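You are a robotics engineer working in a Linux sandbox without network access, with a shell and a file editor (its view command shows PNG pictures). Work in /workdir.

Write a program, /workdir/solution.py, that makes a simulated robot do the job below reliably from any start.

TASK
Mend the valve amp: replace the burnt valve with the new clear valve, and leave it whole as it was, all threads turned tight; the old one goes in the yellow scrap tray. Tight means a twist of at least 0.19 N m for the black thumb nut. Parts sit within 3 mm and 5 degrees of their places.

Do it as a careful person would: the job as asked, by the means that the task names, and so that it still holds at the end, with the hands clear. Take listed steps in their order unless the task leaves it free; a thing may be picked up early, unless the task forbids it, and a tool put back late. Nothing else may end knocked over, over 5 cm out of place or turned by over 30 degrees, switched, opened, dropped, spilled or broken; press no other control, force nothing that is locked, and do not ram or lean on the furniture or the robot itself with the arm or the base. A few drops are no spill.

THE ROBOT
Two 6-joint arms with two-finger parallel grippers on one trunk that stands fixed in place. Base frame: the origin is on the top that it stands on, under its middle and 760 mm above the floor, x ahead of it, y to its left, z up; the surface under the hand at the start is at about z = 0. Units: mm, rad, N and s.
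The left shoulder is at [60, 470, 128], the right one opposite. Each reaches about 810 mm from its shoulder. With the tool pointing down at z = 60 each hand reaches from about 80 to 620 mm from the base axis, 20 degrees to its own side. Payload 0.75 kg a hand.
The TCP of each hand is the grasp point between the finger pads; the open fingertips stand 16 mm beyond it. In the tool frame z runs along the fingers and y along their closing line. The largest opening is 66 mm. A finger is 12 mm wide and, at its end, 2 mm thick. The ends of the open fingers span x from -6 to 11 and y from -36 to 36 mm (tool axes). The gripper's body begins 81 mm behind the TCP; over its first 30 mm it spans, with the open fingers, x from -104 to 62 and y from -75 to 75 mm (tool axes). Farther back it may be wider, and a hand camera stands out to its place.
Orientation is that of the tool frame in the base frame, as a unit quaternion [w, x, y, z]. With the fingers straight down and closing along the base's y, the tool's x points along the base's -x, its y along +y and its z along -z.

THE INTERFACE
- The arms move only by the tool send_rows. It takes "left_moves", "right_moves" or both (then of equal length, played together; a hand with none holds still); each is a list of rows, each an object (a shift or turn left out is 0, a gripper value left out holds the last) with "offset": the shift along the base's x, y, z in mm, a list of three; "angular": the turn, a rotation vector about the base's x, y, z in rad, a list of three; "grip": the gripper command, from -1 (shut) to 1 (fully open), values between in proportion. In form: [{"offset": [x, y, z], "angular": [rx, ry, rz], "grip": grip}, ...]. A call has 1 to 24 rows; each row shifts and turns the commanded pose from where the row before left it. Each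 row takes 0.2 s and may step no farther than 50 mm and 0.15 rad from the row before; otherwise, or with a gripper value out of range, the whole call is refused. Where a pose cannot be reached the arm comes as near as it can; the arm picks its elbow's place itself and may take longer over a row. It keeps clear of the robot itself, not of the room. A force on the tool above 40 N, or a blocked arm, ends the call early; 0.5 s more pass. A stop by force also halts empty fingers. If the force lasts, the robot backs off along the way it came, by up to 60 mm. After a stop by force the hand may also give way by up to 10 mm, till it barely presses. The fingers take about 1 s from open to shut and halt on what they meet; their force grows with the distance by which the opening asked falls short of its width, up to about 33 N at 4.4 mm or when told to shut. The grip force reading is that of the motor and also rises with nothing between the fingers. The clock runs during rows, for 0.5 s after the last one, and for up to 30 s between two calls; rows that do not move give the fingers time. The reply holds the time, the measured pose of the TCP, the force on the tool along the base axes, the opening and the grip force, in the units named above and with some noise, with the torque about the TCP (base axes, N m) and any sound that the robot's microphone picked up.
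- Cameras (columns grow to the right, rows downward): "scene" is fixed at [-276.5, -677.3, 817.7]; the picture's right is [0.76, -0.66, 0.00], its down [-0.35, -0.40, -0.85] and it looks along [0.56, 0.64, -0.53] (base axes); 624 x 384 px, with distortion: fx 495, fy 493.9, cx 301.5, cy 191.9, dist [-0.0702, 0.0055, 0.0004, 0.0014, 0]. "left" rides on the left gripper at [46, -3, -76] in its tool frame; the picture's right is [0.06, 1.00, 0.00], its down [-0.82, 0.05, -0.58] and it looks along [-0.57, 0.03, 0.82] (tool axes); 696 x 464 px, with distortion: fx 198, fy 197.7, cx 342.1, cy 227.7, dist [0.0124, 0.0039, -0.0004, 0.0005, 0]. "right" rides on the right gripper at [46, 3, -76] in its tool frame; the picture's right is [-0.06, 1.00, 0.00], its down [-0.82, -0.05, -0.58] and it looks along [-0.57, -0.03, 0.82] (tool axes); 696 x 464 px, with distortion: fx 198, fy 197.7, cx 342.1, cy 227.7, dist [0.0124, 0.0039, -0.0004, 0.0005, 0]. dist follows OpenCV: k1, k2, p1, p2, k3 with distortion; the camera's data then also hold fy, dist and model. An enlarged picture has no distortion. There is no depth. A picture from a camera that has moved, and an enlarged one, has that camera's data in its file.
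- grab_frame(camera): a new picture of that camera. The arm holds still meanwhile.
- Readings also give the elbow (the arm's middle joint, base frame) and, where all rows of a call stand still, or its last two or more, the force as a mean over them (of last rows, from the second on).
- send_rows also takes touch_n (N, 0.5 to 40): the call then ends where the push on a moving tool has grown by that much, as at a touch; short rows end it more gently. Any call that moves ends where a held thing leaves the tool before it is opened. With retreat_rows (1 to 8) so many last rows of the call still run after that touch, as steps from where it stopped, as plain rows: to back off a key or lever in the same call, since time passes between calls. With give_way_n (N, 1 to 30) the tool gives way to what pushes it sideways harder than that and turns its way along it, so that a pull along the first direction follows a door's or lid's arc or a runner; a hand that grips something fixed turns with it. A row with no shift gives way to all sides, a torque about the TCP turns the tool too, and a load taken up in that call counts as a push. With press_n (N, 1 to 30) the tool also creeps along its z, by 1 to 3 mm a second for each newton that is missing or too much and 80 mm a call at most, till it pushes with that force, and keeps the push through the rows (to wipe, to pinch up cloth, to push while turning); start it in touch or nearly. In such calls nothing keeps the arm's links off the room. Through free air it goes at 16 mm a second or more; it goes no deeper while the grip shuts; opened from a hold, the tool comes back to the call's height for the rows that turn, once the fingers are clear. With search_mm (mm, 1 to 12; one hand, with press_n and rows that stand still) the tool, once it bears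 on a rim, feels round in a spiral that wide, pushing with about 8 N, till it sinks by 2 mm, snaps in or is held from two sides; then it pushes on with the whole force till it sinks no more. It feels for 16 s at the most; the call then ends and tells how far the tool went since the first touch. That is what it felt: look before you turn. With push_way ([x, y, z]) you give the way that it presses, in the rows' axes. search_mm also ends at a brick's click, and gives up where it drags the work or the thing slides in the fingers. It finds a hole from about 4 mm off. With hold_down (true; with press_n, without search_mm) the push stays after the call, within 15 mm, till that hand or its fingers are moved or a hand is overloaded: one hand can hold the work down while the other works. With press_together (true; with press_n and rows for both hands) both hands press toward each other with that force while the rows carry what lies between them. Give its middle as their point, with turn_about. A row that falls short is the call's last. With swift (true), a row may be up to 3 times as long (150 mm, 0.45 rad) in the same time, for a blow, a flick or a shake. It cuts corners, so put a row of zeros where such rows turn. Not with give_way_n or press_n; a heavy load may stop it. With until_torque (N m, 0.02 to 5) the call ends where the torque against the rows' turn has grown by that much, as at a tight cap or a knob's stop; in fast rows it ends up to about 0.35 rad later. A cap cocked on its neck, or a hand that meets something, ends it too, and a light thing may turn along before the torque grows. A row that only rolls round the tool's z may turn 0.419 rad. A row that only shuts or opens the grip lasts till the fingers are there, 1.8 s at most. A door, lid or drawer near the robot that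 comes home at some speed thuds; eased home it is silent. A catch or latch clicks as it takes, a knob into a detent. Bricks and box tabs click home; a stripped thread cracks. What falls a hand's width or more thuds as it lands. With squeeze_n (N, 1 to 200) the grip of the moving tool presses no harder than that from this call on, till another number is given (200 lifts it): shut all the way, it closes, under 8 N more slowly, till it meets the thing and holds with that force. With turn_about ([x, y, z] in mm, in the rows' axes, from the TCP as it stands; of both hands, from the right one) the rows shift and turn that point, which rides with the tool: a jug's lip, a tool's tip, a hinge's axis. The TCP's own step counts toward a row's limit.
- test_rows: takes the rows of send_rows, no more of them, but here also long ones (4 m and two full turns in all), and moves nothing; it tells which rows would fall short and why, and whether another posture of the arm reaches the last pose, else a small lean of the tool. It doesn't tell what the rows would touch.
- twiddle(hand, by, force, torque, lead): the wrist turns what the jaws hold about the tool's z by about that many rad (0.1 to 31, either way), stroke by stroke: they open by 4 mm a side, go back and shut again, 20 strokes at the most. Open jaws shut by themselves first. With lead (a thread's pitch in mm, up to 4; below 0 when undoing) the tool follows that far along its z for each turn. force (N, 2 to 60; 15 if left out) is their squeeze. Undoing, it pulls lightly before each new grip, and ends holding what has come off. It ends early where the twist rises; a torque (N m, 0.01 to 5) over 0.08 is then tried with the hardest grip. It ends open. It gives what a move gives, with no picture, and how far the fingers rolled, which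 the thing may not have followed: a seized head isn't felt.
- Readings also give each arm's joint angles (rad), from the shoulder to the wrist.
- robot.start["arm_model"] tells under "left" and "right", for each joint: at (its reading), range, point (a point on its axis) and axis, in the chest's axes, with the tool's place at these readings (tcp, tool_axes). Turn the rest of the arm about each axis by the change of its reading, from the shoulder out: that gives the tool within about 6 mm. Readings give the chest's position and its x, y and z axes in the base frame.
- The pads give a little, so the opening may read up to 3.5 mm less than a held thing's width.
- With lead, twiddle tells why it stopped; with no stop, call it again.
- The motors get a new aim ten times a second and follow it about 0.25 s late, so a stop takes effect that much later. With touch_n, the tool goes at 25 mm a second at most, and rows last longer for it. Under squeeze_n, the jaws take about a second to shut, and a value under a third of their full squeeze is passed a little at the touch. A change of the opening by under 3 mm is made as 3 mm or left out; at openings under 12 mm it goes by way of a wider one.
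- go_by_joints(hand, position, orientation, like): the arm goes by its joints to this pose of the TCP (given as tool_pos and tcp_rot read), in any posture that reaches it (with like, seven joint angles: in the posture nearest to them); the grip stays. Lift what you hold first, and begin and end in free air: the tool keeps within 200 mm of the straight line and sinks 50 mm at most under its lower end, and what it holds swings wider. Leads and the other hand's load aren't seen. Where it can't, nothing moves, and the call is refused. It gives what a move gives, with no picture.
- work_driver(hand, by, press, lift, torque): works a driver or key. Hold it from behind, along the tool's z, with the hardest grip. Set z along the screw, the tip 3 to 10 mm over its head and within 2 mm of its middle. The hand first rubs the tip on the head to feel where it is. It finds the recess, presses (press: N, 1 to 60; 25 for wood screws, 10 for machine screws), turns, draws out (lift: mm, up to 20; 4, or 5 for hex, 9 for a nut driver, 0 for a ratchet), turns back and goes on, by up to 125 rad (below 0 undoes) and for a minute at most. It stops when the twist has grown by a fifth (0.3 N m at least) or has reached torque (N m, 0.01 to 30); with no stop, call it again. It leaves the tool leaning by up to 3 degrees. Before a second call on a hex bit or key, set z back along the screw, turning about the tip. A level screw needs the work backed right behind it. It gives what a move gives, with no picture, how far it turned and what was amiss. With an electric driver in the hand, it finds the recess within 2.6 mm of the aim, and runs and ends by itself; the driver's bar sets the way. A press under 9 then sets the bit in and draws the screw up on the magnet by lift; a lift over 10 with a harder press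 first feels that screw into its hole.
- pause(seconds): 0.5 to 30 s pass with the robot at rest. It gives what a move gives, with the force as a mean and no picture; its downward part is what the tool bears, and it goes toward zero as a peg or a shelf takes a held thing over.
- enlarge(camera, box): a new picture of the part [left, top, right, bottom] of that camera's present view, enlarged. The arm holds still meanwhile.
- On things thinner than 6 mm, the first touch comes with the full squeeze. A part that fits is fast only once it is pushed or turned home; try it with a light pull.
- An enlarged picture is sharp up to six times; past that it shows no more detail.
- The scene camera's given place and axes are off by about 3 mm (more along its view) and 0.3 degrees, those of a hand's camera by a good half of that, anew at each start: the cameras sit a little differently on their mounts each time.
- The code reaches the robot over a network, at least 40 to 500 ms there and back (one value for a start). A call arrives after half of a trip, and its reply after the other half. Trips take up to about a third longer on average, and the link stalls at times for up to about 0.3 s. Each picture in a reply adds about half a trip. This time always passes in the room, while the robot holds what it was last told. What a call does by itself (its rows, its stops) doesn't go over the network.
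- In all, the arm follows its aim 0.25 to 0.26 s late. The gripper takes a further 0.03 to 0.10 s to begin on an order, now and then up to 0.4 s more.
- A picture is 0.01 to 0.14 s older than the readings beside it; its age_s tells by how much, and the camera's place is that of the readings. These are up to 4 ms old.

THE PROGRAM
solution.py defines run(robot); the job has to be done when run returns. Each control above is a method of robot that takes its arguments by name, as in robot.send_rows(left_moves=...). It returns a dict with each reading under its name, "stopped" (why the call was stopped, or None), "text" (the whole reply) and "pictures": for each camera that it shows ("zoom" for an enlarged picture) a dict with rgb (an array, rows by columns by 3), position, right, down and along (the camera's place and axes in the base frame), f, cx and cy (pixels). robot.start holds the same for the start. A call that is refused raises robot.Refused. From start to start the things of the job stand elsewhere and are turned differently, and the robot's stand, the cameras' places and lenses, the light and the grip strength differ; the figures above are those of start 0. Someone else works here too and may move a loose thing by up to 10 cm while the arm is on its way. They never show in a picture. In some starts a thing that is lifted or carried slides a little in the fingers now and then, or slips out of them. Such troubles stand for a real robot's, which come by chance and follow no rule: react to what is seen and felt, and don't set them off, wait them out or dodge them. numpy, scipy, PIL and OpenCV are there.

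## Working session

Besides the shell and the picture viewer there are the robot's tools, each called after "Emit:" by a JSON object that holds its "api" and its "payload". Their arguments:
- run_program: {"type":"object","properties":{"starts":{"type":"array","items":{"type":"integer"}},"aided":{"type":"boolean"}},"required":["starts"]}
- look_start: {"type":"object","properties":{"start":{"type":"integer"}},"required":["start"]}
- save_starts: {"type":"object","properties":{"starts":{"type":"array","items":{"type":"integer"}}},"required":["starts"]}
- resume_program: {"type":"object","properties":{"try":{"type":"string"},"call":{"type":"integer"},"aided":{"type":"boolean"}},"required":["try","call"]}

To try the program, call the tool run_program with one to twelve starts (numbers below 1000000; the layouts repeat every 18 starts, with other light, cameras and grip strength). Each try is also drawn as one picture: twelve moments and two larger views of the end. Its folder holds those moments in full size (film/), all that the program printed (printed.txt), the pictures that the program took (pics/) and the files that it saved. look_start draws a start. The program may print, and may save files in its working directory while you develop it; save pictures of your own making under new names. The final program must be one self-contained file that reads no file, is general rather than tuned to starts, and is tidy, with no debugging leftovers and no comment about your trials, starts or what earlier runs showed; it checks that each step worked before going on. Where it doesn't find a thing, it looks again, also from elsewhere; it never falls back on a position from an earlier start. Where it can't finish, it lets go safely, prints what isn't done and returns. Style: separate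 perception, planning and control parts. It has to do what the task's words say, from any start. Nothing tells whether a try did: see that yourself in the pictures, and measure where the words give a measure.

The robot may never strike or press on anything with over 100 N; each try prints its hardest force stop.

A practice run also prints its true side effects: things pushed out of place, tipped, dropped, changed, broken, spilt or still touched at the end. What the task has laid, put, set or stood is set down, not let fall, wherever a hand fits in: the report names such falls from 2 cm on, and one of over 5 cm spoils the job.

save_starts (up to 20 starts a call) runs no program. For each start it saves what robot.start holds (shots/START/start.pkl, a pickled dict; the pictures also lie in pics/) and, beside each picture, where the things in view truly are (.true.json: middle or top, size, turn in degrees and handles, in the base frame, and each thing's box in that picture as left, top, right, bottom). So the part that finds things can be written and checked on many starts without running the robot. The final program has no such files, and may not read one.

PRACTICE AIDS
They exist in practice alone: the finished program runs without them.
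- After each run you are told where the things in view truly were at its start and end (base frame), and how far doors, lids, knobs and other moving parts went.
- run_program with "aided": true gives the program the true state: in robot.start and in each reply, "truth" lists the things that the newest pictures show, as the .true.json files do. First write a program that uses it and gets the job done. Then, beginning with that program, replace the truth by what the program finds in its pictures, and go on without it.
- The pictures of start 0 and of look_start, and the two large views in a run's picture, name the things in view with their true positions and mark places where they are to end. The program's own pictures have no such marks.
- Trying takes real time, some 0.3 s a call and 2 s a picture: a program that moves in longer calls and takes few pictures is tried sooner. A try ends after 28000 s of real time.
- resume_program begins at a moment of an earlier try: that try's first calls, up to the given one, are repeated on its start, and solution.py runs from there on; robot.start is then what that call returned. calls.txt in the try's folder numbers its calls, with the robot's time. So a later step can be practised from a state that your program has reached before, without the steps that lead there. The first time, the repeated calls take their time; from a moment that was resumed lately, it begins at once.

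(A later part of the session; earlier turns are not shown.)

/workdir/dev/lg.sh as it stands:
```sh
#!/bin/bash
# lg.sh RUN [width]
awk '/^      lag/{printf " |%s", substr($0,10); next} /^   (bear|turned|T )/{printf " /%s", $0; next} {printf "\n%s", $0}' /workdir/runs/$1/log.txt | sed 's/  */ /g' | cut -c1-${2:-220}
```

Emit:
{"api": "run_program", "payload": {"starts": [101,102,103,104,105,106,107,108], "aided": true}}

```text
start 101: the program ran to its end; ended at 739 s after 531 calls; force stops 0; side effects: none; picture: runs/036_start101/film.png
truly, at the start (base frame, mm): red valve amp middle [258.0, 150.0, 88.0], turned -90.0 degrees; steel valve guard middle [240.0, 150.0, 146.0], turned -90.0 degrees; clear valve middle [240.0, 186.0, 103.0], turned -90.0 degrees; clear valve middle [220.0, -35.0, 54.0], turned -90.0 degrees; black thumb nut middle [240.0, 242.0, 158.0], turned -90.0 degrees; black thumb nut middle [240.0, 58.0, 158.0], turned -90.0 degrees; burnt valve middle [240.0, 114.0, 103.0], turned -90.0 degrees; amp scrap top [309.0, -82.0, 15.0], turned -90.0 degrees; music box lid middle [268.0, -630.0, 80.0], turned to -0.0 degrees (shut 0.0, open 100.0); coffee mill crank middle [490.0, -383.0, 101.0], turned to 0.0 degrees (shut 0.0, open 360.0); coffee bean jar middle [470.0, -470.0, 50.0], turned -90.0 degrees; valve amp leaflet middle [464.0, 356.0, 133.0], turned -90.0 degrees; coffee pot middle [270.0, -263.0, 45.0], turned 90.0 degrees; music box crank middle [280.0, -657.0, 40.0], turned to 0.0 degrees (shut 0.0, open 360.0); music box middle [270.0, -630.0, 38.0], turned -90.0 degrees; tea glass middle [450.0, -620.0, 43.0], turned 90.0 degrees
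truly, at the end (base frame, mm): red valve amp middle [258.0, 150.0, 88.0], turned -90.0 degrees; steel valve guard middle [241.0, 149.0, 145.0], turned -90.0 degrees; clear valve middle [240.0, 186.0, 103.0], turned -90.0 degrees; clear valve middle [240.0, 114.0, 103.0], turned -89.0 degrees; black thumb nut middle [240.0, 242.0, 158.0], turned 149.0 degrees; black thumb nut middle [240.0, 58.0, 158.0], turned -135.0 degrees; burnt valve middle [309.0, -79.0, 31.0], turned -173.0 degrees; amp scrap top [309.0, -82.0, 15.0], turned -90.0 degrees; music box lid middle [268.0, -630.0, 80.0], turned to -0.0 degrees (shut 0.0, open 100.0); coffee mill crank middle [490.0, -383.0, 101.0], turned to 0.0 degrees (shut 0.0, open 360.0); coffee bean jar middle [470.0, -470.0, 50.0], turned -90.0 degrees; repair work board middle [265.0, 150.0, 13.0], turned -90.0 degrees; coffee pot middle [270.0, -263.0, 45.0], turned 90.0 degrees; soda stand head middle [530.0, 70.0, 385.0], slid to 0.0 (shut 0.0, open 150.0); music box crank middle [280.0, -657.0, 40.0], turned to 0.0 degrees (shut 0.0, open 360.0); music box middle [270.0, -630.0, 38.0], turned -90.0 degrees
truly, parts that move: music box lid turns from 0 (shut) to 100 (open) degrees: -0 at the start, -0 to -0 on the way, -0 at the end; coffee mill crank turns from 0 (shut) to 360 (open) degrees: 0 at the start, 0 to 0 on the way, 0 at the end; music box crank turns from 0 (shut) to 360 (open) degrees: 0 at the start, 0 to 0 on the way, 0 at the end; soda stand head slides from 0 (shut) to 150 (open) mm: 0 at the start, 0 to 0 on the way, 0 at the end; soda siphon stand gas button slides from 0 (shut) to 6 (open) mm: -0 at the start, -0 to -0 on the way, -0 at the end
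Trouble: the thumb nut has left the fingers.
The amp is mended.

start 102: the program ran to its end; ended at 451 s after 334 calls; force stops 0; side effects: none; picture: runs/036_start102/film.png
truly, at the start (base frame, mm): red valve amp middle [258.0, 150.0, 88.0], turned -90.0 degrees; steel valve guard middle [240.0, 150.0, 146.0], turned -90.0 degrees; clear valve middle [240.0, 186.0, 103.0], turned -90.0 degrees; clear valve middle [220.0, -35.0, 54.0], turned -90.0 degrees; black thumb nut middle [240.0, 242.0, 158.0], turned -90.0 degrees; black thumb nut middle [240.0, 58.0, 158.0], turned -90.0 degrees; burnt valve middle [240.0, 114.0, 103.0], turned -90.0 degrees; amp scrap top [309.0, -82.0, 15.0], turned -90.0 degrees; valve amp leaflet middle [464.0, 356.0, 133.0], turned -90.0 degrees; music box lid middle [268.0, -630.0, 80.0], turned to -0.0 degrees (shut 0.0, open 100.0); coffee mill crank middle [490.0, -383.0, 101.0], turned to 0.0 degrees (shut 0.0, open 360.0); coffee bean jar middle [470.0, -470.0, 50.0], turned -90.0 degrees; music box crank middle [280.0, -657.0, 40.0], turned to 0.0 degrees (shut 0.0, open 360.0); music box middle [270.0, -630.0, 38.0], turned -90.0 degrees; coffee pot middle [270.0, -263.0, 45.0], turned 90.0 degrees; tea glass middle [450.0, -620.0, 43.0], turned 90.0 degrees
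truly, at the end (base frame, mm): red valve amp middle [258.0, 150.0, 88.0], turned -90.0 degrees; steel valve guard middle [265.0, 346.0, 18.0], turned 0.0 degrees; clear valve middle [240.0, 186.0, 103.0], turned -90.0 degrees; clear valve middle [267.0, 78.0, 76.0], turned 168.0 degrees; black thumb nut middle [270.0, 420.0, 17.0], turned -114.0 degrees; black thumb nut middle [229.0, 419.0, 17.0], turned -95.0 degrees; burnt valve middle [307.0, -78.0, 31.0], turned -168.0 degrees; amp scrap top [311.0, -87.0, 15.0], turned -90.0 degrees; music box lid middle [268.0, -630.0, 80.0], turned to -0.0 degrees (shut 0.0, open 100.0); soda stand head middle [530.0, 70.0, 385.0], slid to 0.0 (shut 0.0, open 150.0); soda siphon stand gas button middle [530.0, 70.0, 411.0], slid to -0.0 (shut 0.0, open 6.0); coffee mill crank middle [490.0, -383.0, 101.0], turned to 0.0 degrees (shut 0.0, open 360.0); repair work board middle [265.0, 150.0, 13.0], turned -90.0 degrees; coffee bean jar middle [470.0, -470.0, 50.0], turned -90.0 degrees; music box crank middle [280.0, -657.0, 40.0], turned to 0.0 degrees (shut 0.0, open 360.0); music box middle [270.0, -630.0, 38.0], turned -90.0 degrees
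truly, parts that move: music box lid turns from 0 (shut) to 100 (open) degrees: -0 at the start, -0 to -0 on the way, -0 at the end; coffee mill crank turns from 0 (shut) to 360 (open) degrees: 0 at the start, 0 to 0 on the way, 0 at the end; music box crank turns from 0 (shut) to 360 (open) degrees: 0 at the start, 0 to 0 on the way, 0 at the end; soda stand head slides from 0 (shut) to 150 (open) mm: 0 at the start, 0 to 0 on the way, 0 at the end; soda siphon stand gas button slides from 0 (shut) to 6 (open) mm: -0 at the start, -0 to -0 on the way, -0 at the end
Trouble: the new valve is not where it should be.
Trouble: the new valve is not where it should be.
Trouble: the hand can't get at the new valve.
Trouble: the hand can't get at the new valve.
Trouble: the hand can't get at the new valve.
Not done: plug in the new valve; put the guard back; screw the first thumb nut tight; screw the second thumb nut tight; take the hand away.

start 103: the program ran to its end; ended at 655 s after 510 calls; force stops 0; side effects: none; picture: runs/036_start103/film.png
truly, at the start (base frame, mm): red valve amp middle [258.0, 150.0, 88.0], turned -90.0 degrees; steel valve guard middle [240.0, 150.0, 146.0], turned -90.0 degrees; clear valve middle [240.0, 186.0, 103.0], turned -90.0 degrees; clear valve middle [220.0, -35.0, 54.0], turned -90.0 degrees; black thumb nut middle [240.0, 242.0, 158.0], turned -90.0 degrees; black thumb nut middle [240.0, 58.0, 158.0], turned -90.0 degrees; burnt valve middle [240.0, 114.0, 103.0], turned -90.0 degrees; amp scrap top [309.0, -82.0, 15.0], turned -90.0 degrees; music box lid middle [268.0, -630.0, 80.0], turned to -0.0 degrees (shut 0.0, open 100.0); coffee mill crank middle [490.0, -383.0, 101.0], turned to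 0.0 degrees (shut 0.0, open 360.0); coffee bean jar middle [470.0, -470.0, 50.0], turned -90.0 degrees; music box crank middle [280.0, -657.0, 40.0], turned to 0.0 degrees (shut 0.0, open 360.0); music box middle [270.0, -630.0, 38.0], turned -90.0 degrees; valve amp leaflet middle [464.0, 356.0, 133.0], turned -90.0 degrees; coffee pot middle [270.0, -263.0, 45.0], turned 90.0 degrees; tea glass middle [450.0, -620.0, 43.0], turned 90.0 degrees
truly, at the end (base frame, mm): red valve amp middle [258.0, 151.0, 88.0], turned -90.0 degrees; steel valve guard middle [239.0, 151.0, 145.0], turned -90.0 degrees; clear valve middle [240.0, 187.0, 103.0], turned -90.0 degrees; clear valve middle [239.0, 115.0, 103.0], turned -87.0 degrees; black thumb nut middle [240.0, 243.0, 158.0], turned -149.0 degrees; black thumb nut middle [239.0, 59.0, 158.0], turned -141.0 degrees; burnt valve middle [294.0, -73.0, 31.0], turned -163.0 degrees; amp scrap top [309.0, -81.0, 15.0], turned -90.0 degrees; music box lid middle [268.0, -630.0, 80.0], turned to -0.0 degrees (shut 0.0, open 100.0); coffee mill crank middle [490.0, -383.0, 101.0], turned to 0.0 degrees (shut 0.0, open 360.0); coffee bean jar middle [470.0, -470.0, 50.0], turned -90.0 degrees; repair work board middle [265.0, 150.0, 13.0], turned -90.0 degrees; music box crank middle [280.0, -657.0, 40.0], turned to 0.0 degrees (shut 0.0, open 360.0); music box middle [270.0, -630.0, 38.0], turned -90.0 degrees; soda stand head middle [530.0, 70.0, 385.0], slid to 0.0 (shut 0.0, open 150.0); coffee pot middle [270.0, -263.0, 45.0], turned 90.0 degrees
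truly, parts that move: music box lid turns from 0 (shut) to 100 (open) degrees: -0 at the start, -0 to -0 on the way, -0 at the end; coffee mill crank turns from 0 (shut) to 360 (open) degrees: 0 at the start, 0 to 0 on the way, 0 at the end; music box crank turns from 0 (shut) to 360 (open) degrees: 0 at the start, 0 to 0 on the way, 0 at the end; soda stand head slides from 0 (shut) to 150 (open) mm: 0 at the start, 0 to 0 on the way, 0 at the end; soda siphon stand gas button slides from 0 (shut) to 6 (open) mm: -0 at the start, -0 to -0 on the way, -0 at the end
The amp is mended.

start 104: the program ran to its end; ended at 931 s after 536 calls; force stops 0; side effects: none; picture: runs/036_start104/film.png
truly, at the start (base frame, mm): red valve amp middle [258.0, 150.0, 88.0], turned -90.0 degrees; steel valve guard middle [240.0, 150.0, 146.0], turned -90.0 degrees; clear valve middle [240.0, 186.0, 103.0], turned -90.0 degrees; clear valve middle [220.0, -35.0, 54.0], turned -90.0 degrees; black thumb nut middle [240.0, 242.0, 158.0], turned -90.0 degrees; black thumb nut middle [240.0, 58.0, 158.0], turned -90.0 degrees; burnt valve middle [240.0, 114.0, 103.0], turned -90.0 degrees; amp scrap top [309.0, -82.0, 15.0], turned -90.0 degrees; music box lid middle [268.0, -630.0, 80.0], turned to -0.0 degrees (shut 0.0, open 100.0); coffee mill crank middle [490.0, -383.0, 101.0], turned to 0.0 degrees (shut 0.0, open 360.0); valve amp leaflet middle [464.0, 356.0, 133.0], turned -90.0 degrees; soda stand head middle [530.0, 70.0, 385.0], slid to 0.0 (shut 0.0, open 150.0); soda siphon stand gas button middle [530.0, 70.0, 411.0], slid to -0.0 (shut 0.0, open 6.0); coffee bean jar middle [470.0, -470.0, 50.0], turned -90.0 degrees; coffee pot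 middle [270.0, -263.0, 45.0], turned 90.0 degrees; music box crank middle [280.0, -657.0, 40.0], turned to 0.0 degrees (shut 0.0, open 360.0)
truly, at the end (base frame, mm): red valve amp middle [257.0, 151.0, 88.0], turned -91.0 degrees; steel valve guard middle [238.0, 151.0, 145.0], turned -90.0 degrees; clear valve middle [239.0, 187.0, 103.0], turned -91.0 degrees; clear valve middle [238.0, 115.0, 103.0], turned -84.0 degrees; black thumb nut middle [239.0, 243.0, 158.0], turned -160.0 degrees; black thumb nut middle [238.0, 59.0, 158.0], turned -176.0 degrees; burnt valve middle [312.0, -73.0, 31.0], turned -172.0 degrees; amp scrap top [309.0, -82.0, 15.0], turned -90.0 degrees; music box lid middle [268.0, -630.0, 80.0], turned to -0.0 degrees (shut 0.0, open 100.0); coffee mill crank middle [490.0, -383.0, 101.0], turned to 0.0 degrees (shut 0.0, open 360.0); coffee bean jar middle [470.0, -470.0, 50.0], turned -90.0 degrees; repair work board middle [265.0, 150.0, 13.0], turned -90.0 degrees; coffee pot middle [270.0, -263.0, 45.0], turned 90.0 degrees; music box crank middle [280.0, -657.0, 40.0], turned to 0.0 degrees (shut 0.0, open 360.0); music box middle [270.0, -630.0, 38.0], turned -90.0 degrees; soda stand head middle [530.0, 70.0, 385.0], slid to 0.0 (shut 0.0, open 150.0)
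truly, parts that move: music box lid turns from 0 (shut) to 100 (open) degrees: -0 at the start, -0 to -0 on the way, -0 at the end; coffee mill crank turns from 0 (shut) to 360 (open) degrees: 0 at the start, 0 to 0 on the way, 0 at the end; soda stand head slides from 0 (shut) to 150 (open) mm: 0 at the start, 0 to 0 on the way, 0 at the end; soda siphon stand gas button slides from 0 (shut) to 6 (open) mm: -0 at the start, -0 to -0 on the way, -0 at the end; music box crank turns from 0 (shut) to 360 (open) degrees: 0 at the start, 0 to 0 on the way, 0 at the end
The amp is mended.

start 105: the program ran to its end; ended at 668 s after 476 calls; force stops 0; side effects: none; picture: runs/036_start105/film.png
truly, at the start (base frame, mm): red valve amp middle [258.0, 150.0, 88.0], turned -90.0 degrees; steel valve guard middle [240.0, 150.0, 146.0], turned -90.0 degrees; clear valve middle [240.0, 186.0, 103.0], turned -90.0 degrees; clear valve middle [220.0, -35.0, 54.0], turned -90.0 degrees; black thumb nut middle [240.0, 242.0, 158.0], turned -90.0 degrees; black thumb nut middle [240.0, 58.0, 158.0], turned -90.0 degrees; burnt valve middle [240.0, 114.0, 103.0], turned -90.0 degrees; amp scrap top [309.0, -82.0, 15.0], turned -90.0 degrees; valve amp leaflet middle [464.0, 356.0, 133.0], turned -90.0 degrees; music box lid middle [268.0, -630.0, 80.0], turned to -0.0 degrees (shut 0.0, open 100.0); coffee mill crank middle [490.0, -383.0, 101.0], turned to 0.0 degrees (shut 0.0, open 360.0); coffee bean jar middle [470.0, -470.0, 50.0], turned -90.0 degrees; soda stand head middle [530.0, 70.0, 385.0], slid to 0.0 (shut 0.0, open 150.0); music box crank middle [280.0, -657.0, 40.0], turned to 0.0 degrees (shut 0.0, open 360.0); music box middle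 [270.0, -630.0, 38.0], turned -90.0 degrees; soda siphon stand gas button middle [530.0, 70.0, 411.0], slid to -0.0 (shut 0.0, open 6.0)
truly, at the end (base frame, mm): red valve amp middle [258.0, 150.0, 88.0], turned -90.0 degrees; steel valve guard middle [240.0, 149.0, 145.0], turned -90.0 degrees; clear valve middle [240.0, 186.0, 103.0], turned -90.0 degrees; clear valve middle [240.0, 114.0, 103.0], turned -90.0 degrees; black thumb nut middle [240.0, 242.0, 158.0], turned -146.0 degrees; black thumb nut middle [240.0, 58.0, 158.0], turned -149.0 degrees; burnt valve middle [308.0, -71.0, 31.0], turned -173.0 degrees; amp scrap top [309.0, -83.0, 15.0], turned -90.0 degrees; music box lid middle [268.0, -630.0, 80.0], turned to -0.0 degrees (shut 0.0, open 100.0); coffee mill crank middle [490.0, -383.0, 101.0], turned to 0.0 degrees (shut 0.0, open 360.0); coffee bean jar middle [470.0, -470.0, 50.0], turned -90.0 degrees; repair work board middle [265.0, 150.0, 13.0], turned -90.0 degrees; music box crank middle [280.0, -657.0, 40.0], turned to 0.0 degrees (shut 0.0, open 360.0); music box middle [270.0, -630.0, 38.0], turned -90.0 degrees; soda stand head middle [530.0, 70.0, 385.0], slid to 0.0 (shut 0.0, open 150.0); coffee pot middle [270.0, -263.0, 45.0], turned 90.0 degrees
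truly, parts that move: music box lid turns from 0 (shut) to 100 (open) degrees: -0 at the start, -0 to -0 on the way, -0 at the end; coffee mill crank turns from 0 (shut) to 360 (open) degrees: 0 at the start, 0 to 0 on the way, 0 at the end; soda stand head slides from 0 (shut) to 150 (open) mm: 0 at the start, 0 to 0 on the way, 0 at the end; music box crank turns from 0 (shut) to 360 (open) degrees: 0 at the start, 0 to 0 on the way, 0 at the end; soda siphon stand gas button slides from 0 (shut) to 6 (open) mm: -0 at the start, -0 to -0 on the way, -0 at the end
The amp is mended.

start 106: the program ran to its end; ended at 817 s after 499 calls; force stops 0; side effects: none; picture: runs/036_start106/film.png
truly, at the start (base frame, mm): red valve amp middle [258.0, 150.0, 88.0], turned -90.0 degrees; steel valve guard middle [240.0, 150.0, 146.0], turned -90.0 degrees; clear valve middle [240.0, 186.0, 103.0], turned -90.0 degrees; clear valve middle [220.0, -35.0, 54.0], turned -90.0 degrees; black thumb nut middle [240.0, 242.0, 158.0], turned -90.0 degrees; black thumb nut middle [240.0, 58.0, 158.0], turned -90.0 degrees; burnt valve middle [240.0, 114.0, 103.0], turned -90.0 degrees; amp scrap top [309.0, -82.0, 15.0], turned -90.0 degrees; valve amp leaflet middle [464.0, 356.0, 133.0], turned -90.0 degrees; music box lid middle [268.0, -630.0, 80.0], turned to -0.0 degrees (shut 0.0, open 100.0); coffee mill crank middle [490.0, -383.0, 101.0], turned to 0.0 degrees (shut 0.0, open 360.0); coffee bean jar middle [470.0, -470.0, 50.0], turned -90.0 degrees; music box crank middle [280.0, -657.0, 40.0], turned to 0.0 degrees (shut 0.0, open 360.0); music box middle [270.0, -630.0, 38.0], turned -90.0 degrees; coffee pot middle [270.0, -263.0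, 45.0], turned 90.0 degrees; tea glass middle [450.0, -620.0, 43.0], turned 90.0 degrees
truly, at the end (base frame, mm): red valve amp middle [258.0, 150.0, 88.0], turned -90.0 degrees; steel valve guard middle [241.0, 150.0, 145.0], turned -90.0 degrees; clear valve middle [240.0, 186.0, 103.0], turned -90.0 degrees; clear valve middle [240.0, 114.0, 103.0], turned -90.0 degrees; black thumb nut middle [240.0, 242.0, 158.0], turned -148.0 degrees; black thumb nut middle [240.0, 58.0, 158.0], turned -135.0 degrees; burnt valve middle [312.0, -82.0, 31.0], turned -173.0 degrees; amp scrap top [309.0, -82.0, 15.0], turned -90.0 degrees; music box lid middle [268.0, -630.0, 80.0], turned to -0.0 degrees (shut 0.0, open 100.0); coffee mill crank middle [490.0, -383.0, 101.0], turned to 0.0 degrees (shut 0.0, open 360.0); coffee bean jar middle [470.0, -470.0, 50.0], turned -90.0 degrees; repair work board middle [265.0, 150.0, 13.0], turned -90.0 degrees; soda stand head middle [530.0, 70.0, 385.0], slid to 0.0 (shut 0.0, open 150.0); music box crank middle [280.0, -657.0, 40.0], turned to 0.0 degrees (shut 0.0, open 360.0); music box middle [270.0, -630.0, 38.0], turned -90.0 degrees; coffee pot middle [270.0, -263.0, 45.0], turned 90.0 degrees
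truly, parts that move: music box lid turns from 0 (shut) to 100 (open) degrees: -0 at the start, -0 to -0 on the way, -0 at the end; coffee mill crank turns from 0 (shut) to 360 (open) degrees: 0 at the start, 0 to 0 on the way, 0 at the end; music box crank turns from 0 (shut) to 360 (open) degrees: 0 at the start, 0 to 0 on the way, 0 at the end; soda stand head slides from 0 (shut) to 150 (open) mm: 0 at the start, 0 to 0 on the way, 0 at the end
The amp is mended.

start 107: the program ran to its end; ended at 888 s after 543 calls; force stops 0; side effects: none; picture: runs/036_start107/film.png
truly, at the start (base frame, mm): red valve amp middle [258.0, 150.0, 88.0], turned -90.0 degrees; steel valve guard middle [240.0, 150.0, 146.0], turned -90.0 degrees; clear valve middle [240.0, 186.0, 103.0], turned -90.0 degrees; clear valve middle [220.0, -35.0, 54.0], turned -90.0 degrees; black thumb nut middle [240.0, 242.0, 158.0], turned -90.0 degrees; black thumb nut middle [240.0, 58.0, 158.0], turned -90.0 degrees; burnt valve middle [240.0, 114.0, 103.0], turned -90.0 degrees; amp scrap top [309.0, -82.0, 15.0], turned -90.0 degrees; music box lid middle [268.0, -630.0, 80.0], turned to -0.0 degrees (shut 0.0, open 100.0); valve amp leaflet middle [464.0, 356.0, 133.0], turned -90.0 degrees; coffee mill crank middle [490.0, -383.0, 101.0], turned to 0.0 degrees (shut 0.0, open 360.0); coffee bean jar middle [470.0, -470.0, 50.0], turned -90.0 degrees; music box crank middle [280.0, -657.0, 40.0], turned to 0.0 degrees (shut 0.0, open 360.0); music box middle [270.0, -630.0, 38.0], turned -90.0 degrees; coffee pot middle [270.0, -263.0, 45.0], turned 90.0 degrees; tea glass middle [450.0, -620.0, 43.0], turned 90.0 degrees
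truly, at the end (base frame, mm): red valve amp middle [258.0, 150.0, 88.0], turned -90.0 degrees; steel valve guard middle [241.0, 149.0, 145.0], turned -90.0 degrees; clear valve middle [240.0, 186.0, 103.0], turned -90.0 degrees; clear valve middle [240.0, 114.0, 103.0], turned -90.0 degrees; black thumb nut middle [240.0, 242.0, 158.0], turned -156.0 degrees; black thumb nut middle [240.0, 58.0, 158.0], turned -151.0 degrees; burnt valve middle [309.0, -71.0, 30.0], turned -173.0 degrees; amp scrap top [309.0, -82.0, 15.0], turned -90.0 degrees; music box lid middle [268.0, -630.0, 80.0], turned to -0.0 degrees (shut 0.0, open 100.0); coffee mill crank middle [490.0, -383.0, 101.0], turned to 0.0 degrees (shut 0.0, open 360.0); coffee bean jar middle [470.0, -470.0, 50.0], turned -90.0 degrees; repair work board middle [265.0, 150.0, 13.0], turned -90.0 degrees; music box crank middle [280.0, -657.0, 40.0], turned to 0.0 degrees (shut 0.0, open 360.0); music box middle [270.0, -630.0, 38.0], turned -90.0 degrees; soda stand head middle [530.0, 70.0, 385.0], slid to 0.0 (shut 0.0, open 150.0); coffee pot middle [270.0, -263.0, 45.0], turned 90.0 degrees
truly, parts that move: music box lid turns from 0 (shut) to 100 (open) degrees: -0 at the start, -0 to -0 on the way, -0 at the end; coffee mill crank turns from 0 (shut) to 360 (open) degrees: 0 at the start, 0 to 0 on the way, 0 at the end; music box crank turns from 0 (shut) to 360 (open) degrees: 0 at the start, 0 to 0 on the way, 0 at the end; soda stand head slides from 0 (shut) to 150 (open) mm: 0 at the start, 0 to 0 on the way, 0 at the end; soda siphon stand gas button slides from 0 (shut) to 6 (open) mm: -0 at the start, -0 to -0 on the way, -0 at the end
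The amp is mended.

start 108: the program ran to its end; ended at 630 s after 486 calls; force stops 0; side effects: none; picture: runs/036_start108/film.png
truly, at the start (base frame, mm): red valve amp middle [258.0, 150.0, 88.0], turned -90.0 degrees; steel valve guard middle [240.0, 150.0, 146.0], turned -90.0 degrees; clear valve middle [240.0, 186.0, 103.0], turned -90.0 degrees; clear valve middle [220.0, -35.0, 54.0], turned -90.0 degrees; black thumb nut middle [240.0, 242.0, 158.0], turned -90.0 degrees; black thumb nut middle [240.0, 58.0, 158.0], turned -90.0 degrees; burnt valve middle [240.0, 114.0, 103.0], turned -90.0 degrees; amp scrap top [309.0, -82.0, 15.0], turned -90.0 degrees; music box lid middle [268.0, -630.0, 80.0], turned to -0.0 degrees (shut 0.0, open 100.0); coffee mill crank middle [490.0, -383.0, 101.0], turned to 0.0 degrees (shut 0.0, open 360.0); coffee bean jar middle [470.0, -470.0, 50.0], turned -90.0 degrees; music box crank middle [280.0, -657.0, 40.0], turned to 0.0 degrees (shut 0.0, open 360.0); music box middle [270.0, -630.0, 38.0], turned -90.0 degrees; coffee pot middle [270.0, -263.0, 45.0], turned 90.0 degrees; valve amp leaflet middle [464.0, 356.0, 133.0], turned -90.0 degrees; tea glass middle [450.0, -620.0, 43.0], turned 90.0 degrees
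truly, at the end (base frame, mm): red valve amp middle [258.0, 149.0, 88.0], turned -90.0 degrees; steel valve guard middle [241.0, 149.0, 145.0], turned -90.0 degrees; clear valve middle [240.0, 185.0, 103.0], turned -90.0 degrees; clear valve middle [240.0, 113.0, 103.0], turned -90.0 degrees; black thumb nut middle [241.0, 241.0, 158.0], turned -146.0 degrees; black thumb nut middle [240.0, 57.0, 158.0], turned -133.0 degrees; burnt valve middle [312.0, -71.0, 30.0], turned -173.0 degrees; amp scrap top [309.0, -83.0, 15.0], turned -90.0 degrees; music box lid middle [268.0, -630.0, 80.0], turned to -0.0 degrees (shut 0.0, open 100.0); coffee mill crank middle [490.0, -383.0, 101.0], turned to 0.0 degrees (shut 0.0, open 360.0); coffee bean jar middle [470.0, -470.0, 50.0], turned -90.0 degrees; soda stand head middle [530.0, 70.0, 385.0], slid to 0.0 (shut 0.0, open 150.0); repair work board middle [265.0, 149.0, 13.0], turned -90.0 degrees; music box crank middle [280.0, -657.0, 40.0], turned to 0.0 degrees (shut 0.0, open 360.0); music box middle [270.0, -630.0, 38.0], turned -90.0 degrees; soda siphon stand gas button middle [530.0, 70.0, 411.0], slid to -0.0 (shut 0.0, open 6.0)
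truly, parts that move: music box lid turns from 0 (shut) to 100 (open) degrees: -0 at the start, -0 to -0 on the way, -0 at the end; coffee mill crank turns from 0 (shut) to 360 (open) degrees: 0 at the start, 0 to 0 on the way, 0 at the end; music box crank turns from 0 (shut) to 360 (open) degrees: 0 at the start, 0 to 0 on the way, 0 at the end; soda stand head slides from 0 (shut) to 150 (open) mm: 0 at the start, 0 to 0 on the way, 0 at the end; soda siphon stand gas button slides from 0 (shut) to 6 (open) mm: -0 at the start, -0 to -0 on the way, -0 at the end
The amp is mended.
```

```bash
cd /workdir && bash dev/lg.sh 036_start102 250 | awk '/STEP 7/{f=1} f' | head -75
```

```text
== STEP 7 plug in the new valve call 216
 offset new 150.3 -48.4 0.0
- reach
- travel
#217 9r [-92.9 61.3 -19.4] 0.10 t 323.7 p [222.3 -28.7 124.4] J6 -0.045 F [3.6 -8.7 1.5] T [0.03 0.01 -0.01] op 45.9 0.1 | [4 -24 -25 -2 12 -6]
#218 1r [0.0 0.0 0.0] 0.00 g46 t 324.6 p [222.5 -28.4 123.6] J6 -0.045 F [2.0 -8.1 0.0] T [0.02 0.02 0.01] op 45.9 0.2 | [4 -23 -30 -2 16 -6]
#219 look board:70/0.70 amp:95/0.94 new:60/0.58 | hand [-46.4 -181.6 115.1 0.4 0.0 -74.2] corr [-0.1 -0.0 -0.3 -0.2 -0.2 -0.0]
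#220 look board:102/0.96 amp:9/1.00 new:189/0.75 | hand [-46.5 -181.7 114.9 0.5 0.0 -74.2] corr [-0.1 -0.0 -0.1 0.1 -0.0 0.0]
#221 2r [3.9 -2.4 -17.6] -0.02 t 326.5 p [223.3 -31.6 118.2] J6 -0.065 F [-0.4 -0.8 1.7] T [0.07 -0.04 0.06] op 45.9 0.0 | [-3 -2 -27 2 14 -11]
#222 8r [1.0 -0.7 -43.3] 0.01 t 328.7 p [223.3 -32.8 75.8] J6 -0.063 F [-0.6 3.5 0.9] T [-0.02 -0.03 -0.06] op 45.9 0.0 | [-5 -8 -12 2 3 -1]
#223 look board:68/0.79 amp:60/0.98 new:95/0.65 | hand [-45.0 -185.4 66.4 0.1 0.2 -75.0] corr [0.5 0.9 -1.0 -0.0 0.2 0.1]
#224 2r [-0.5 -2.3 8.0] -0.00 t 330.1 p [224.1 -31.6 75.1] J6 -0.059 F [-1.3 2.7 -0.4] T [-0.01 0.05 -0.02] op 45.9 0.0 | [1 -18 -24 -4 6 1]
 settled [-0.2 -0.7 0.4 -0.4 -0.3 0.0] beside 0.69 sag [-0 -17 -24 -1 6 -6] play [4 9 8 2 1 5]
#225 1r [0.0 0.0 0.0] 0.00 g0 squeeze_n=200 t 331.4 p [224.8 -31.1 76.1] J6 -0.058 F [-0.3 5.9 0.0] T [-0.05 0.01 0.00] op 27.4 33.2 | [1 -17 -23 0 3 -2]
- lift
#226 5r [1.3 -0.4 22.6] -0.00 t 333.0 p [225.7 -32.9 89.5] J6 -0.059 F [-0.3 1.3 -3.1] T [-0.08 -0.02 0.05] op 27.4 32.8 | [-0 -37 -18 1 2 -6]
#227 2r [0.6 -0.8 18.5] 0.00 t 334.1 p [226.4 -35.1 109.7] J6 -0.061 F [-0.7 1.0 -2.7] T [-0.04 0.02 0.11] op 27.4 33.1 | [-0 -32 -19 -0 5 -3]
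 not shown new 61/0.43
#228 look board:59/0.71 amp:71/0.97 new:61/0.54 | hand [-42.2 -188.0 100.8 0.4 -0.3 -75.1] corr [-0.2 -0.3 0.1 0.0 -0.1 0.0] | held [-42.4 -190.7 46.9 -1.9 0.1 -0.1] grip [0.1 0.9 54.0 2.3 -0.4 -75.0] / T clear valve [222.0, -38.0, 88.0] -90.0 0
- insert
- travel
#229 14r [20.6 155.7 37.6] 0.00 t 338.0 p [251.4 117.8 166.7] J6 -0.211 F [0.3 -0.1 1.6] T [0.01 0.03 -0.07] op 27.4 32.9 | [8 -13 6 -1 -3 4]
 not shown new 56/0.36
#230 look board:13/1.00 amp:105/0.75 v1:49/0.76 new:59/0.56 | hand [-18.9 -36.1 157.2 1.8 -0.8 -74.5] corr [0.0 -0.2 -0.3 -0.1 -0.1 0.1] | held [-18.5 -38.0 99.3 2.5 0.4 0.5] grip [-0.8 4.3 57.8 -0.7 -1.2 -74.9] / T clear valve [246.0, 115.0, 143.0] 
#231 look board:12/1.00 amp:172/0.77 new:181/0.65 | hand [-19.1 -36.3 156.7 2.0 -0.8 -74.6] corr [-0.2 -0.1 -0.5 0.2 0.0 -0.1] | held [-18.3 -39.0 99.3 1.0 0.1 0.4] grip [-0.9 3.7 57.3 1.0 -0.9 -75.0] / T clear valve [246.0, 115.0, 143.0] -90.0 2
#232 4r [-9.4 3.2 -11.4] -0.02 t 340.6 p [243.6 122.4 147.8] J6 -0.211 F [3.0 -4.7 0.5] T [0.05 0.00 -0.01] op 27.4 32.9 | [15 -31 3 -4 -4 6]
 not shown new 57/0.51
#233 look board:17/0.76 amp:129/0.71 v1:62/0.84 new:58/0.52 | hand [-26.8 -31.8 138.6 0.7 -0.5 -74.8] corr [0.1 -0.0 0.3 -0.1 -0.0 0.1] | held [-25.4 -35.2 81.9 -0.6 -0.7 0.2] grip [-0.6 2.9 56.7 1.3 0.3 -75.0] / T clear valve [238.0, 119.0, 125.0] -
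#234 look board:13/0.92 amp:152/0.65 new:165/0.64 | hand [-27.0 -31.7 138.5 0.8 -0.4 -74.9] corr [-0.2 0.1 -0.0 0.1 0.0 -0.1] | held [-25.9 -35.5 82.6 -1.5 -0.1 0.1] grip [-1.0 2.3 56.1 2.3 -0.4 -75.0] / T clear valve [238.0, 119.0, 125.0] -90.0 0
#235 2r [2.2 -4.0 -9.3] -0.00 t 342.7 p [243.0 122.1 141.5] J6 -0.204 F [-0.5 4.9 -1.6] T [-0.02 0.04 -0.07] op 27.4 32.8 | [11 -7 -18 -2 6 2]
#236 2r [3.0 -0.4 1.7] -0.00 t 343.8 p [242.9 120.7 142.9] J6 -0.215 F [-3.1 4.5 -1.0] T [-0.04 -0.05 0.07] op 27.4 33.4 | [3 -7 -19 -2 4 -1]
#237 2r [-1.4 1.0 1.5] 0.01 t 344.8 p [245.1 120.2 142.9] J6 -0.204 F [1.1 -0.3 0.1] T [0.05 0.08 -0.04] op 27.4 33.1 | [9 -19 -8 -1 3 9]
#238 2r [-0.8 0.8 -0.1] 0.00 t 345.9 p [244.4 119.7 142.8] J6 -0.204 F [1.9 -2.2 -0.3] T [-0.02 -0.04 -0.08] op 27.4 32.7 | [9 -20 -7 -2 8 7]
#239 2r [0.2 0.3 0.0] -0.00 t 346.9 p [243.6 120.9 143.0] J6 -0.202 F [0.7 -1.9 -0.9] T [-0.05 0.01 0.02] op 27.4 33.3 | [7 -19 -8 -3 3 2]
#240 2r [0.3 -0.9 0.1] -0.00 t 347.9 p [243.5 121.1 143.0] J6 -0.204 F [-0.1 1.0 -1.7] T [-0.04 0.03 -0.05] op 27.4 33.2 | [9 -19 -8 -5 -4 4]
#241 2r [0.4 -0.4 -0.0] -0.00 t 349.0 p [244.5 120.0 142.8] J6 -0.204 F [0.7 0.0 -0.4] T [0.02 0.04 -0.03] op 27.4 32.6 | [9 -17 -12 -4 6 3]
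 settled [0.1 0.3 -3.4 0.8 0.6 -0.0] beside 0.94 sag [8 -19 -8 -3 4 3] play [4 11 9 1 2 4]
 offset new 1.2 6.4 1.0
#242 6r [0.1 -0.1 -13.0] 0.00 t 350.9 p [245.1 119.2 136.3] J6 -0.202 F [0.6 -0.6 1.8] T [0.04 0.04 0.00] op 27.4 32.8 | [8 -3 -9 -2 9 3]
 not shown new 52/0.58
#243 look board:15/0.80 amp:142/0.74 v1:60/0.87 new:52/0.58 | hand [-25.1 -34.9 126.9 2.1 -0.8 -75.0] corr [0.4 -0.1 0.1 -0.1 -0.1 0.0] | held [-23.7 -37.2 71.0 -0.2 -0.7 -0.0] grip [-0.7 2.1 56.0 2.3 -0.1 -75.0] / T clear valve [240.0, 116.0, 114.0]
 offset new 1.8 -0.0 0.7
#244 2r [-2.1 4.4 -4.9] -0.00 t 352.6 p [244.5 120.7 136.2] J6 -0.209 F [0.0 -1.8 10.2] T [-0.16 -0.13 0.02] op 27.4 32.4 | [6 4 -1 4 15 -4] / bear 12 [-0.0 -0.4 -8.4 0.1 0.0 -0.1]
#245 2r [-0.5 0.7 -3.7] -0.00 t 353.6 p [244.1 121.4 136.1] J6 -0.209 F [0.1 0.7 9.4] T [-0.21 -0.05 0.01] op 27.4 33.1 | [8 12 1 1 12 -3] / bear 16 [0.4 -1.1 -8.3 -0.1 -0.2 -0.2]
#246 2r [-0.2 0.1 -3.7] -0.00 t 354.7 p [244.1 121.3 136.1] J6 -0.213 F [1.3 -0.6 14.5] T [-0.08 -0.06 0.05] op 27.4 33.3 | [9 18 6 -2 8 3] / bear 20 [0.4 -1.0 -8.3 -0.1 -0.3 0.2]
#247 2r [-0.2 0.3 -3.6] 0.00 t 355.7 p [244.1 121.4 136.2] J6 -0.213 F [0.0 0.5 19.1] T [0.01 0.18 -0.01] op 27.4 33.4 | [11 25 9 -5 4 8] / bear 24 [0.4 -1.1 -8.4 -0.1 -0.3 0.2]
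#248 2r [-0.2 0.2 -3.5] 0.00 t 356.8 p [244.0 121.2 136.2] J6 -0.211 F [-0.8 3.3 21.3] T [-0.15 0.13 -0.07] op 27.4 32.5 | [10 31 13 -2 -0 8] / bear 28 [0.5 -1.0 -8.4 -0.4 -0.0 0.2]
#249 2r [-0.2 0.4 -3.7] 0.00 t 357.8 p [244.0 120.4 136.1] J6 -0.209 F [0.3 1.2 27.0] T [0.12 0.25 -0.01] op 27.4 33.7 | [8 38 17 -1 -0 8] / bear 32 [0.5 -0.2 -8.3 -0.1 0.1 0.2]
#250 2r [-0.2 1.1 -3.7] 0.00 t 358.9 p [244.1 120.2 136.1] J6 -0.202 F [-1.4 3.3 30.3] T [0.14 0.18 0.00] op 27.4 33.1 | [6 43 22 1 -2 -1] / bear 36 [0.4 0.0 -8.3 -0.1 0.1 -0.4]
#251 2r [-0.3 1.2 -3.6] -0.01 t 359.9 p [244.3 119.5 136.1] J6 -0.206 F [-2.2 3.4 31.9] T [-0.09 0.12 0.07] op 27.3 33.2 | [5 49 28 1 -2 -3] / bear 40 [0.2 0.7 -8.3 0.0 0.1 -0.1]
#252 2r [-0.5 1.8 -3.5] -0.00 t 361.0 p [244.5 119.2 136.0] J6 -0.208 F [-1.9 2.7 34.8] T [0.03 0.12 0.07] op 27.3 32.9 | [4 55 33 1 2 -5] / bear 44 [-0.0 1.0 -8.2 0.2 0.1 -0.1]
#253 2r [4.2 -9.6 40.0] 0.00 t 362.0 p [244.3 119.5 135.8] J6 -0.208 F [1.2 -1.6 0.2] T [-0.09 -0.02 -0.07] op 27.3 32.6 | [8 -20 -8 -4 6 1] / bear 0 [0.2 0.7 -8.0 0.1 0.0 -0.1]
 not shown new 51/0.53
#254 look board:16/0.81 amp:140/0.76 v1:65/0.86 new:47/0.55 | hand [-25.8 -34.4 126.6 2.2 -0.1 -74.8] corr [0.0 0.2 0.1 0.1 0.0 0.1] | held [-24.2 -34.6 70.8 1.0 -0.5 0.1] grip [-1.1 1.1 55.8 1.3 0.4 -75.0] / T clear valve [238.0, 117.0, 114.0] -89.0
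- release
#255 2r [-0.2 -0.7 -0.2] 0.00 t 363.7 p [243.8 120.4 136.0] J6 -0.208 F [0.7 1.5 -0.9] T [-0.04 0.01 -0.04] op 27.3 33.2 | [9 -20 -7 -4 -3 3] / bear 0 [0.5 -0.9 -0.2 -0.3 -0.2 0.0]
#256 1r [0.0 0.0 0.0] 0.00 g46 t 364.7 p [243.7 119.9 135.9] J6 -0.208 F [0.1 -1.3 0.0] T [0.08 0.01 -0.04] op 46.3 0.0 | [8 -19 -8 -5 -0 3]
#257 8r [-0.7 1.0 63.8] 0.01 t 367.0 p [243.3 120.6 194.5] J6 -0.213 F [0.2 0.3 -1.5] T [-0.05 -0.03 0.00] op 46.3 0.1 | [9 -24 -19 -5 4 -0]
#258 look board:39/0.87 amp:159/0.77 v1:49/0.71 new:51/0.10 | hand [-27.1 -33.2 185.6 2.2 0.1 -75.0] corr [0.2 -0.1 0.2 0.1 -0.1 -0.1]
#259 look board:42/0.71 amp:348/0.89 v1:58/0.98 new:171/0.08 | hand [-27.4 -33.2 185.7 2.3 0.0 -75.1] corr [-0.3 -0.0 0.2 0.1 -0.0 -0.0]
 not shown new 171/0.08
!! TROUBLE Trouble the new valve is not where it should be
- retreat
#260 1r [0.0 0.0 0.0] 0.00 g62 t 369.0 p [243.3 120.9 196.2] J6 -0.213 F [1.0 1.3 -2.3] T [-0.04 0.01 -0.01] op 62.3 0.0 | [9 -23 -15 -5 -1 0]
#261 1r [0.0 0.0 7.0] 0.00 t 369.9 p [243.5 120.4 201.9] J6 -0.213 F [0.1 1.0 -2.0] T [-0.04 0.02 -0.04] op 62.3 0.1 | [9 -24 -18 -5 3 -0]
#262 go_by_joints t 370.7 p [243.2 120.7 199.3] J6 -0.213 F [0.2 -2.0 2.1] T [0.03 0.04 0.02] op 62.3 0.1 
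- survey
#263 1r [0.0 0.0 0.0] 0.00 g66 t 372.1 p [242.6 120.8 198.1] J6 -0.213 F [0.2 0.6 1.0] T [0.04 -0.01 0.02] op 66.0 0.1 | [-1 -5 -6 -1 0 1]
- travel
#264 2r [-2.5 -2.5 12.5] -0.01 t 373.2 p [243.0 121.3 203.9] J6 -0.213 F [-2.1 2.8 -2.1] T [-0.05 0.02 0.07] op 66.0 0.0 | [9 -16 -15 -1 -1 2]
#265 4r [0.0 0.0 0.0] 1.23 t 374.7 p [242.4 119.8 203.7] J6 1.012 F [0.9 -0.6 -0.5] T [0.06 -0.02 -0.03] op 66.0 0.0 | [5 -17 -14 -0 2 13]
#266 7r [10.5 37.1 120.2] 0.10 t 376.7 p [251.3 154.1 327.3] J6 1.026 F [-3.0 4.3 -4.1] T [-0.03 -0.04 -0.06] op 66.0 0.0 | [-3 -7 -17 3 4 7]
 discover True [270.8 149.3 10.2 0.1 0.0 0.2] [-0.1 0.0 0.0 0.0 0.0 -0.0] [-1.2 -0.1 -0.2 2.9 -1.1 0.3]
== STEP 7 plug in the new valve call 267
- spot
```

```bash
cd /workdir && bash dev/lg.sh 036_start101 230 | grep -B12 -A22 "TROUBLE"
```

```text
#404 3r [-0.2 -1.1 -19.5] -0.01 t 571.8 p [275.1 420.2 45.6] J6 0.017 F [0.2 1.2 1.5] T [0.03 0.04 -0.01] op 40.0 0.0 | [2 12 -8 4 -2 -1]
#405 3r [0.5 1.4 -16.5] 0.01 t 573.0 p [275.8 419.9 29.0] J6 0.017 F [-0.2 -1.2 1.4] T [0.06 0.01 0.00] op 40.0 0.0 | [-5 8 -5 5 -2 -5]
#406 look board:27/0.96 nut1:71/0.90 | hand [10.4 269.4 18.7 0.1 0.1 -15.0] corr [-0.1 0.0 0.1 0.0 0.0 0.0]
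 settled [-0.2 0.3 0.3 -0.1 -0.2 0.0] beside 0.47 sag [-1 -2 -18 4 0 -4] play [3 12 11 1 2 4]
#407 1r [0.0 0.0 0.0] 0.00 g0 squeeze_n=22 t 575.1 p [275.0 420.5 27.4] J6 0.026 F [1.4 -0.9 2.4] T [-0.06 0.05 -0.01] op 22.5 18.6 | [-3 2 -7 4 -1 -10]
- lift
#408 2r [9.3 -2.6 13.9] 0.00 t 576.2 p [279.2 419.5 36.3] J6 0.026 F [-0.6 0.0 -3.2] T [0.00 -0.03 -0.01] op 22.5 19.2 | [-3 -4 -22 8 5 -9]
#409 2r [3.2 -0.8 24.6] -0.00 t 577.2 p [283.1 418.6 60.1] J6 0.024 F [-0.2 -0.3 -3.1] T [-0.02 -0.07 0.00] op 22.5 18.7 | [-1 -6 -21 4 4 -2]
#410 look board:21/1.00 nut1:42/1.00 | hand [17.7 268.3 49.9 -0.3 -1.7 -14.7] corr [0.1 0.2 0.2 -0.1 -0.0 -0.0] | held [19.1 268.3 32.5 1.6 -1.4 -120.1] grip [0.5 -0.7 17.4 -0.0 0.0 105.4] / T black thumb nut [284.0, 419.0, 50.0] 
- insert
- travel
#411 12r [-50.5 -177.0 136.5] -0.53 t 579.3 p [284.1 418.3 204.2] J6 0.017 F [0.0 -0.3 -2.4] T [-0.01 -0.06 -0.05] op 3.4 0.0 STOP stopped in row 6 (left hand): the held thing left the tool; the commanded pose is now the measured 
!! TROUBLE Trouble the thumb nut has left the fingers
- retreat
#412 1r [0.0 0.0 0.0] 0.00 g19 t 580.4 p [284.5 418.3 204.5] J6 0.017 F [0.1 0.6 0.3] T [0.03 0.08 -0.02] op 19.4 0.0 | [0 0 1 0 1 0]
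#413 go_by_joints t 581.3 p [284.2 418.3 203.7] J6 0.017 F [0.2 -0.4 2.6] T [0.00 0.01 0.01] op 19.4 0.1 
- survey
#414 1r [0.0 0.0 0.0] 0.00 g66 t 582.8 p [283.9 418.2 203.0] J6 0.017 F [0.6 -0.3 0.9] T [-0.04 -0.03 0.00] op 65.4 0.2 | [-0 -3 -3 -1 -0 -0]
- travel
#415 2r [3.4 -1.6 5.5] -0.00 t 583.9 p [284.8 416.9 204.1] J6 0.017 F [-2.5 0.2 -1.4] T [0.03 -0.07 0.03] op 65.4 0.0 | [-2 -3 -17 0 3 -5]
#416 3r [0.0 0.0 0.0] 1.06 t 585.3 p [284.9 417.0 204.3] J6 1.068 F [-0.1 -0.2 -1.0] T [0.03 0.06 -0.03] op 65.4 0.0 | [-1 -6 -14 -1 -1 12]
#417 12r [-39.9 -268.2 120.0] -0.81 t 588.4 p [247.8 149.7 323.1] J6 1.084 F [-3.0 4.3 -4.9] T [-0.06 0.01 0.02] op 65.4 0.0 | [1 -2 -23 1 3 -7]
 discover True [269.7 153.8 11.0 0.0 -0.0 0.8] [-0.1 -0.2 -0.0 0.0 0.0 -0.0] [-0.9 -0.2 0.0 0.1 0.1 -2.8]
== STEP 10 screw the second thumb nut tight call 418
- spot
#419 look board:75/0.99 amp:92/0.87 guard:208/0.92 nut0:34/0.59 | hand [-17.1 0.5 313.6 0.6 0.6 -0.4] corr [0.1 -0.0 0.1 0.0 0.0 -0.0]
 not shown nut1 47/0.02
 patches nut1 ['[277 124 160]', '[277 212 160]', '[274 174 160]', '[190 244 69]']
 not shown nut1 80/0.31
 not shown nut1 77/0.27
 not shown nut1 79/0.27
 not shown nut1 60/0.28
- travel
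#425 10r [24.0 246.6 -34.7] 0.01 t 595.5 p [273.2 393.3 291.6] J6 0.396 F [2.7 -2.4 2.5] T [0.07 0.04 0.04] op 65.4 0.0 | [-5 -12 -4 -1 2 -4]
- spot
```

```bash
cd /workdir && cat dev/v.py dev/slides.py dev/shares.py dev/mont.py; python dev/slides.py 2>&1 | tail -5
```

```text
import sys; sys.path.insert(0,'dev'); from S import *
# v.py OUT scale names...
ims=[]
for n in sys.argv[3:]:
    w,p=load_look('runs/'+n)
    if n.endswith('d'):
        w.discover(p); print(w.find_tray(p)); w.tray.located=True; f=Fit(w,p).track()
    else: f=w.update(p)
    print(n,' '.join('%s:%d/%.2f'%(short(b,w),*f.agreement(b)) for b in w.parts))
    ims.append(draw(f,None,float(sys.argv[2])))
H=max(i.shape[0] for i in ims); W=max(i.shape[1] for i in ims)
ims=[np.pad(i,((0,H-i.shape[0]),(0,W-i.shape[1]),(0,0))) for i in ims]
if len(ims)%2 and len(ims)>1: ims.append(0*ims[0])
Image.fromarray(np.vstack([np.hstack(ims[i:i+2]) for i in range(0,len(ims),2)])).save(sys.argv[1])
import re,glob,sys,numpy as np
for f in sorted(sum((glob.glob('runs/%s*/log.txt'%p) for p in sys.argv[1:]),[])):
    step=-1; last=None; out=[]
    for l in open(f):
        m=re.match(r'== STEP (\d+)',l)
        if m: step=int(m[1])
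        if l.startswith('- reach'): last=None
        m=re.search(r'^#(\d+) look (.*?)\|.*grip \[(.*)\]',l)
        if m:
            g=np.array(m[3].split(),float)
            if last is not None:
                d=g-last; out.append((round(float(np.linalg.norm(d[:3])),1),round(float(np.linalg.norm(d[3:5])),1),step,int(m[1])))
            last=g
    if out: print(f[5:-8],len(out),max(out),max(out,key=lambda o:o[1]))
import re,glob,sys,numpy as np,collections
D=collections.defaultdict(list)
for f in sorted(sum((glob.glob('runs/%s*/log.txt'%p) for p in sys.argv[1:]),[])):
    step=-1
    for l in open(f):
        m=re.match(r'== STEP (\d+)',l)
        if m: step=int(m[1])
        m=re.search(r'^#(\d+) look (.*?)\|',l)
        if m:
            for n,c,s in re.findall(r'(\w+):(\d+)/([\d.]+)',m[2]):
                if int(c)>=25: D[n].append((float(s),int(c),f[5:-8],step,int(m[1])))
for n,v in D.items(): print(n,len(v),np.percentile([x[0] for x in v],[1,5,50]),sorted(v)[:7])
import sys
from PIL import Image, ImageDraw
out=sys.argv[1]; cols=int(sys.argv[2]); fs=sys.argv[3:]
ims=[Image.open(f).convert('RGB') for f in fs]
w=max(i.width for i in ims); h=max(i.height for i in ims)
W=Image.new('RGB',(w*cols,h*((len(ims)+cols-1)//cols)))
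for k,i in enumerate(ims):
    ImageDraw.Draw(i).text((3,3),fs[k].split('/')[-1],fill=(0,255,0))
    W.paste(i,((k%cols)*w,(k//cols)*h))
W.save(out)
```

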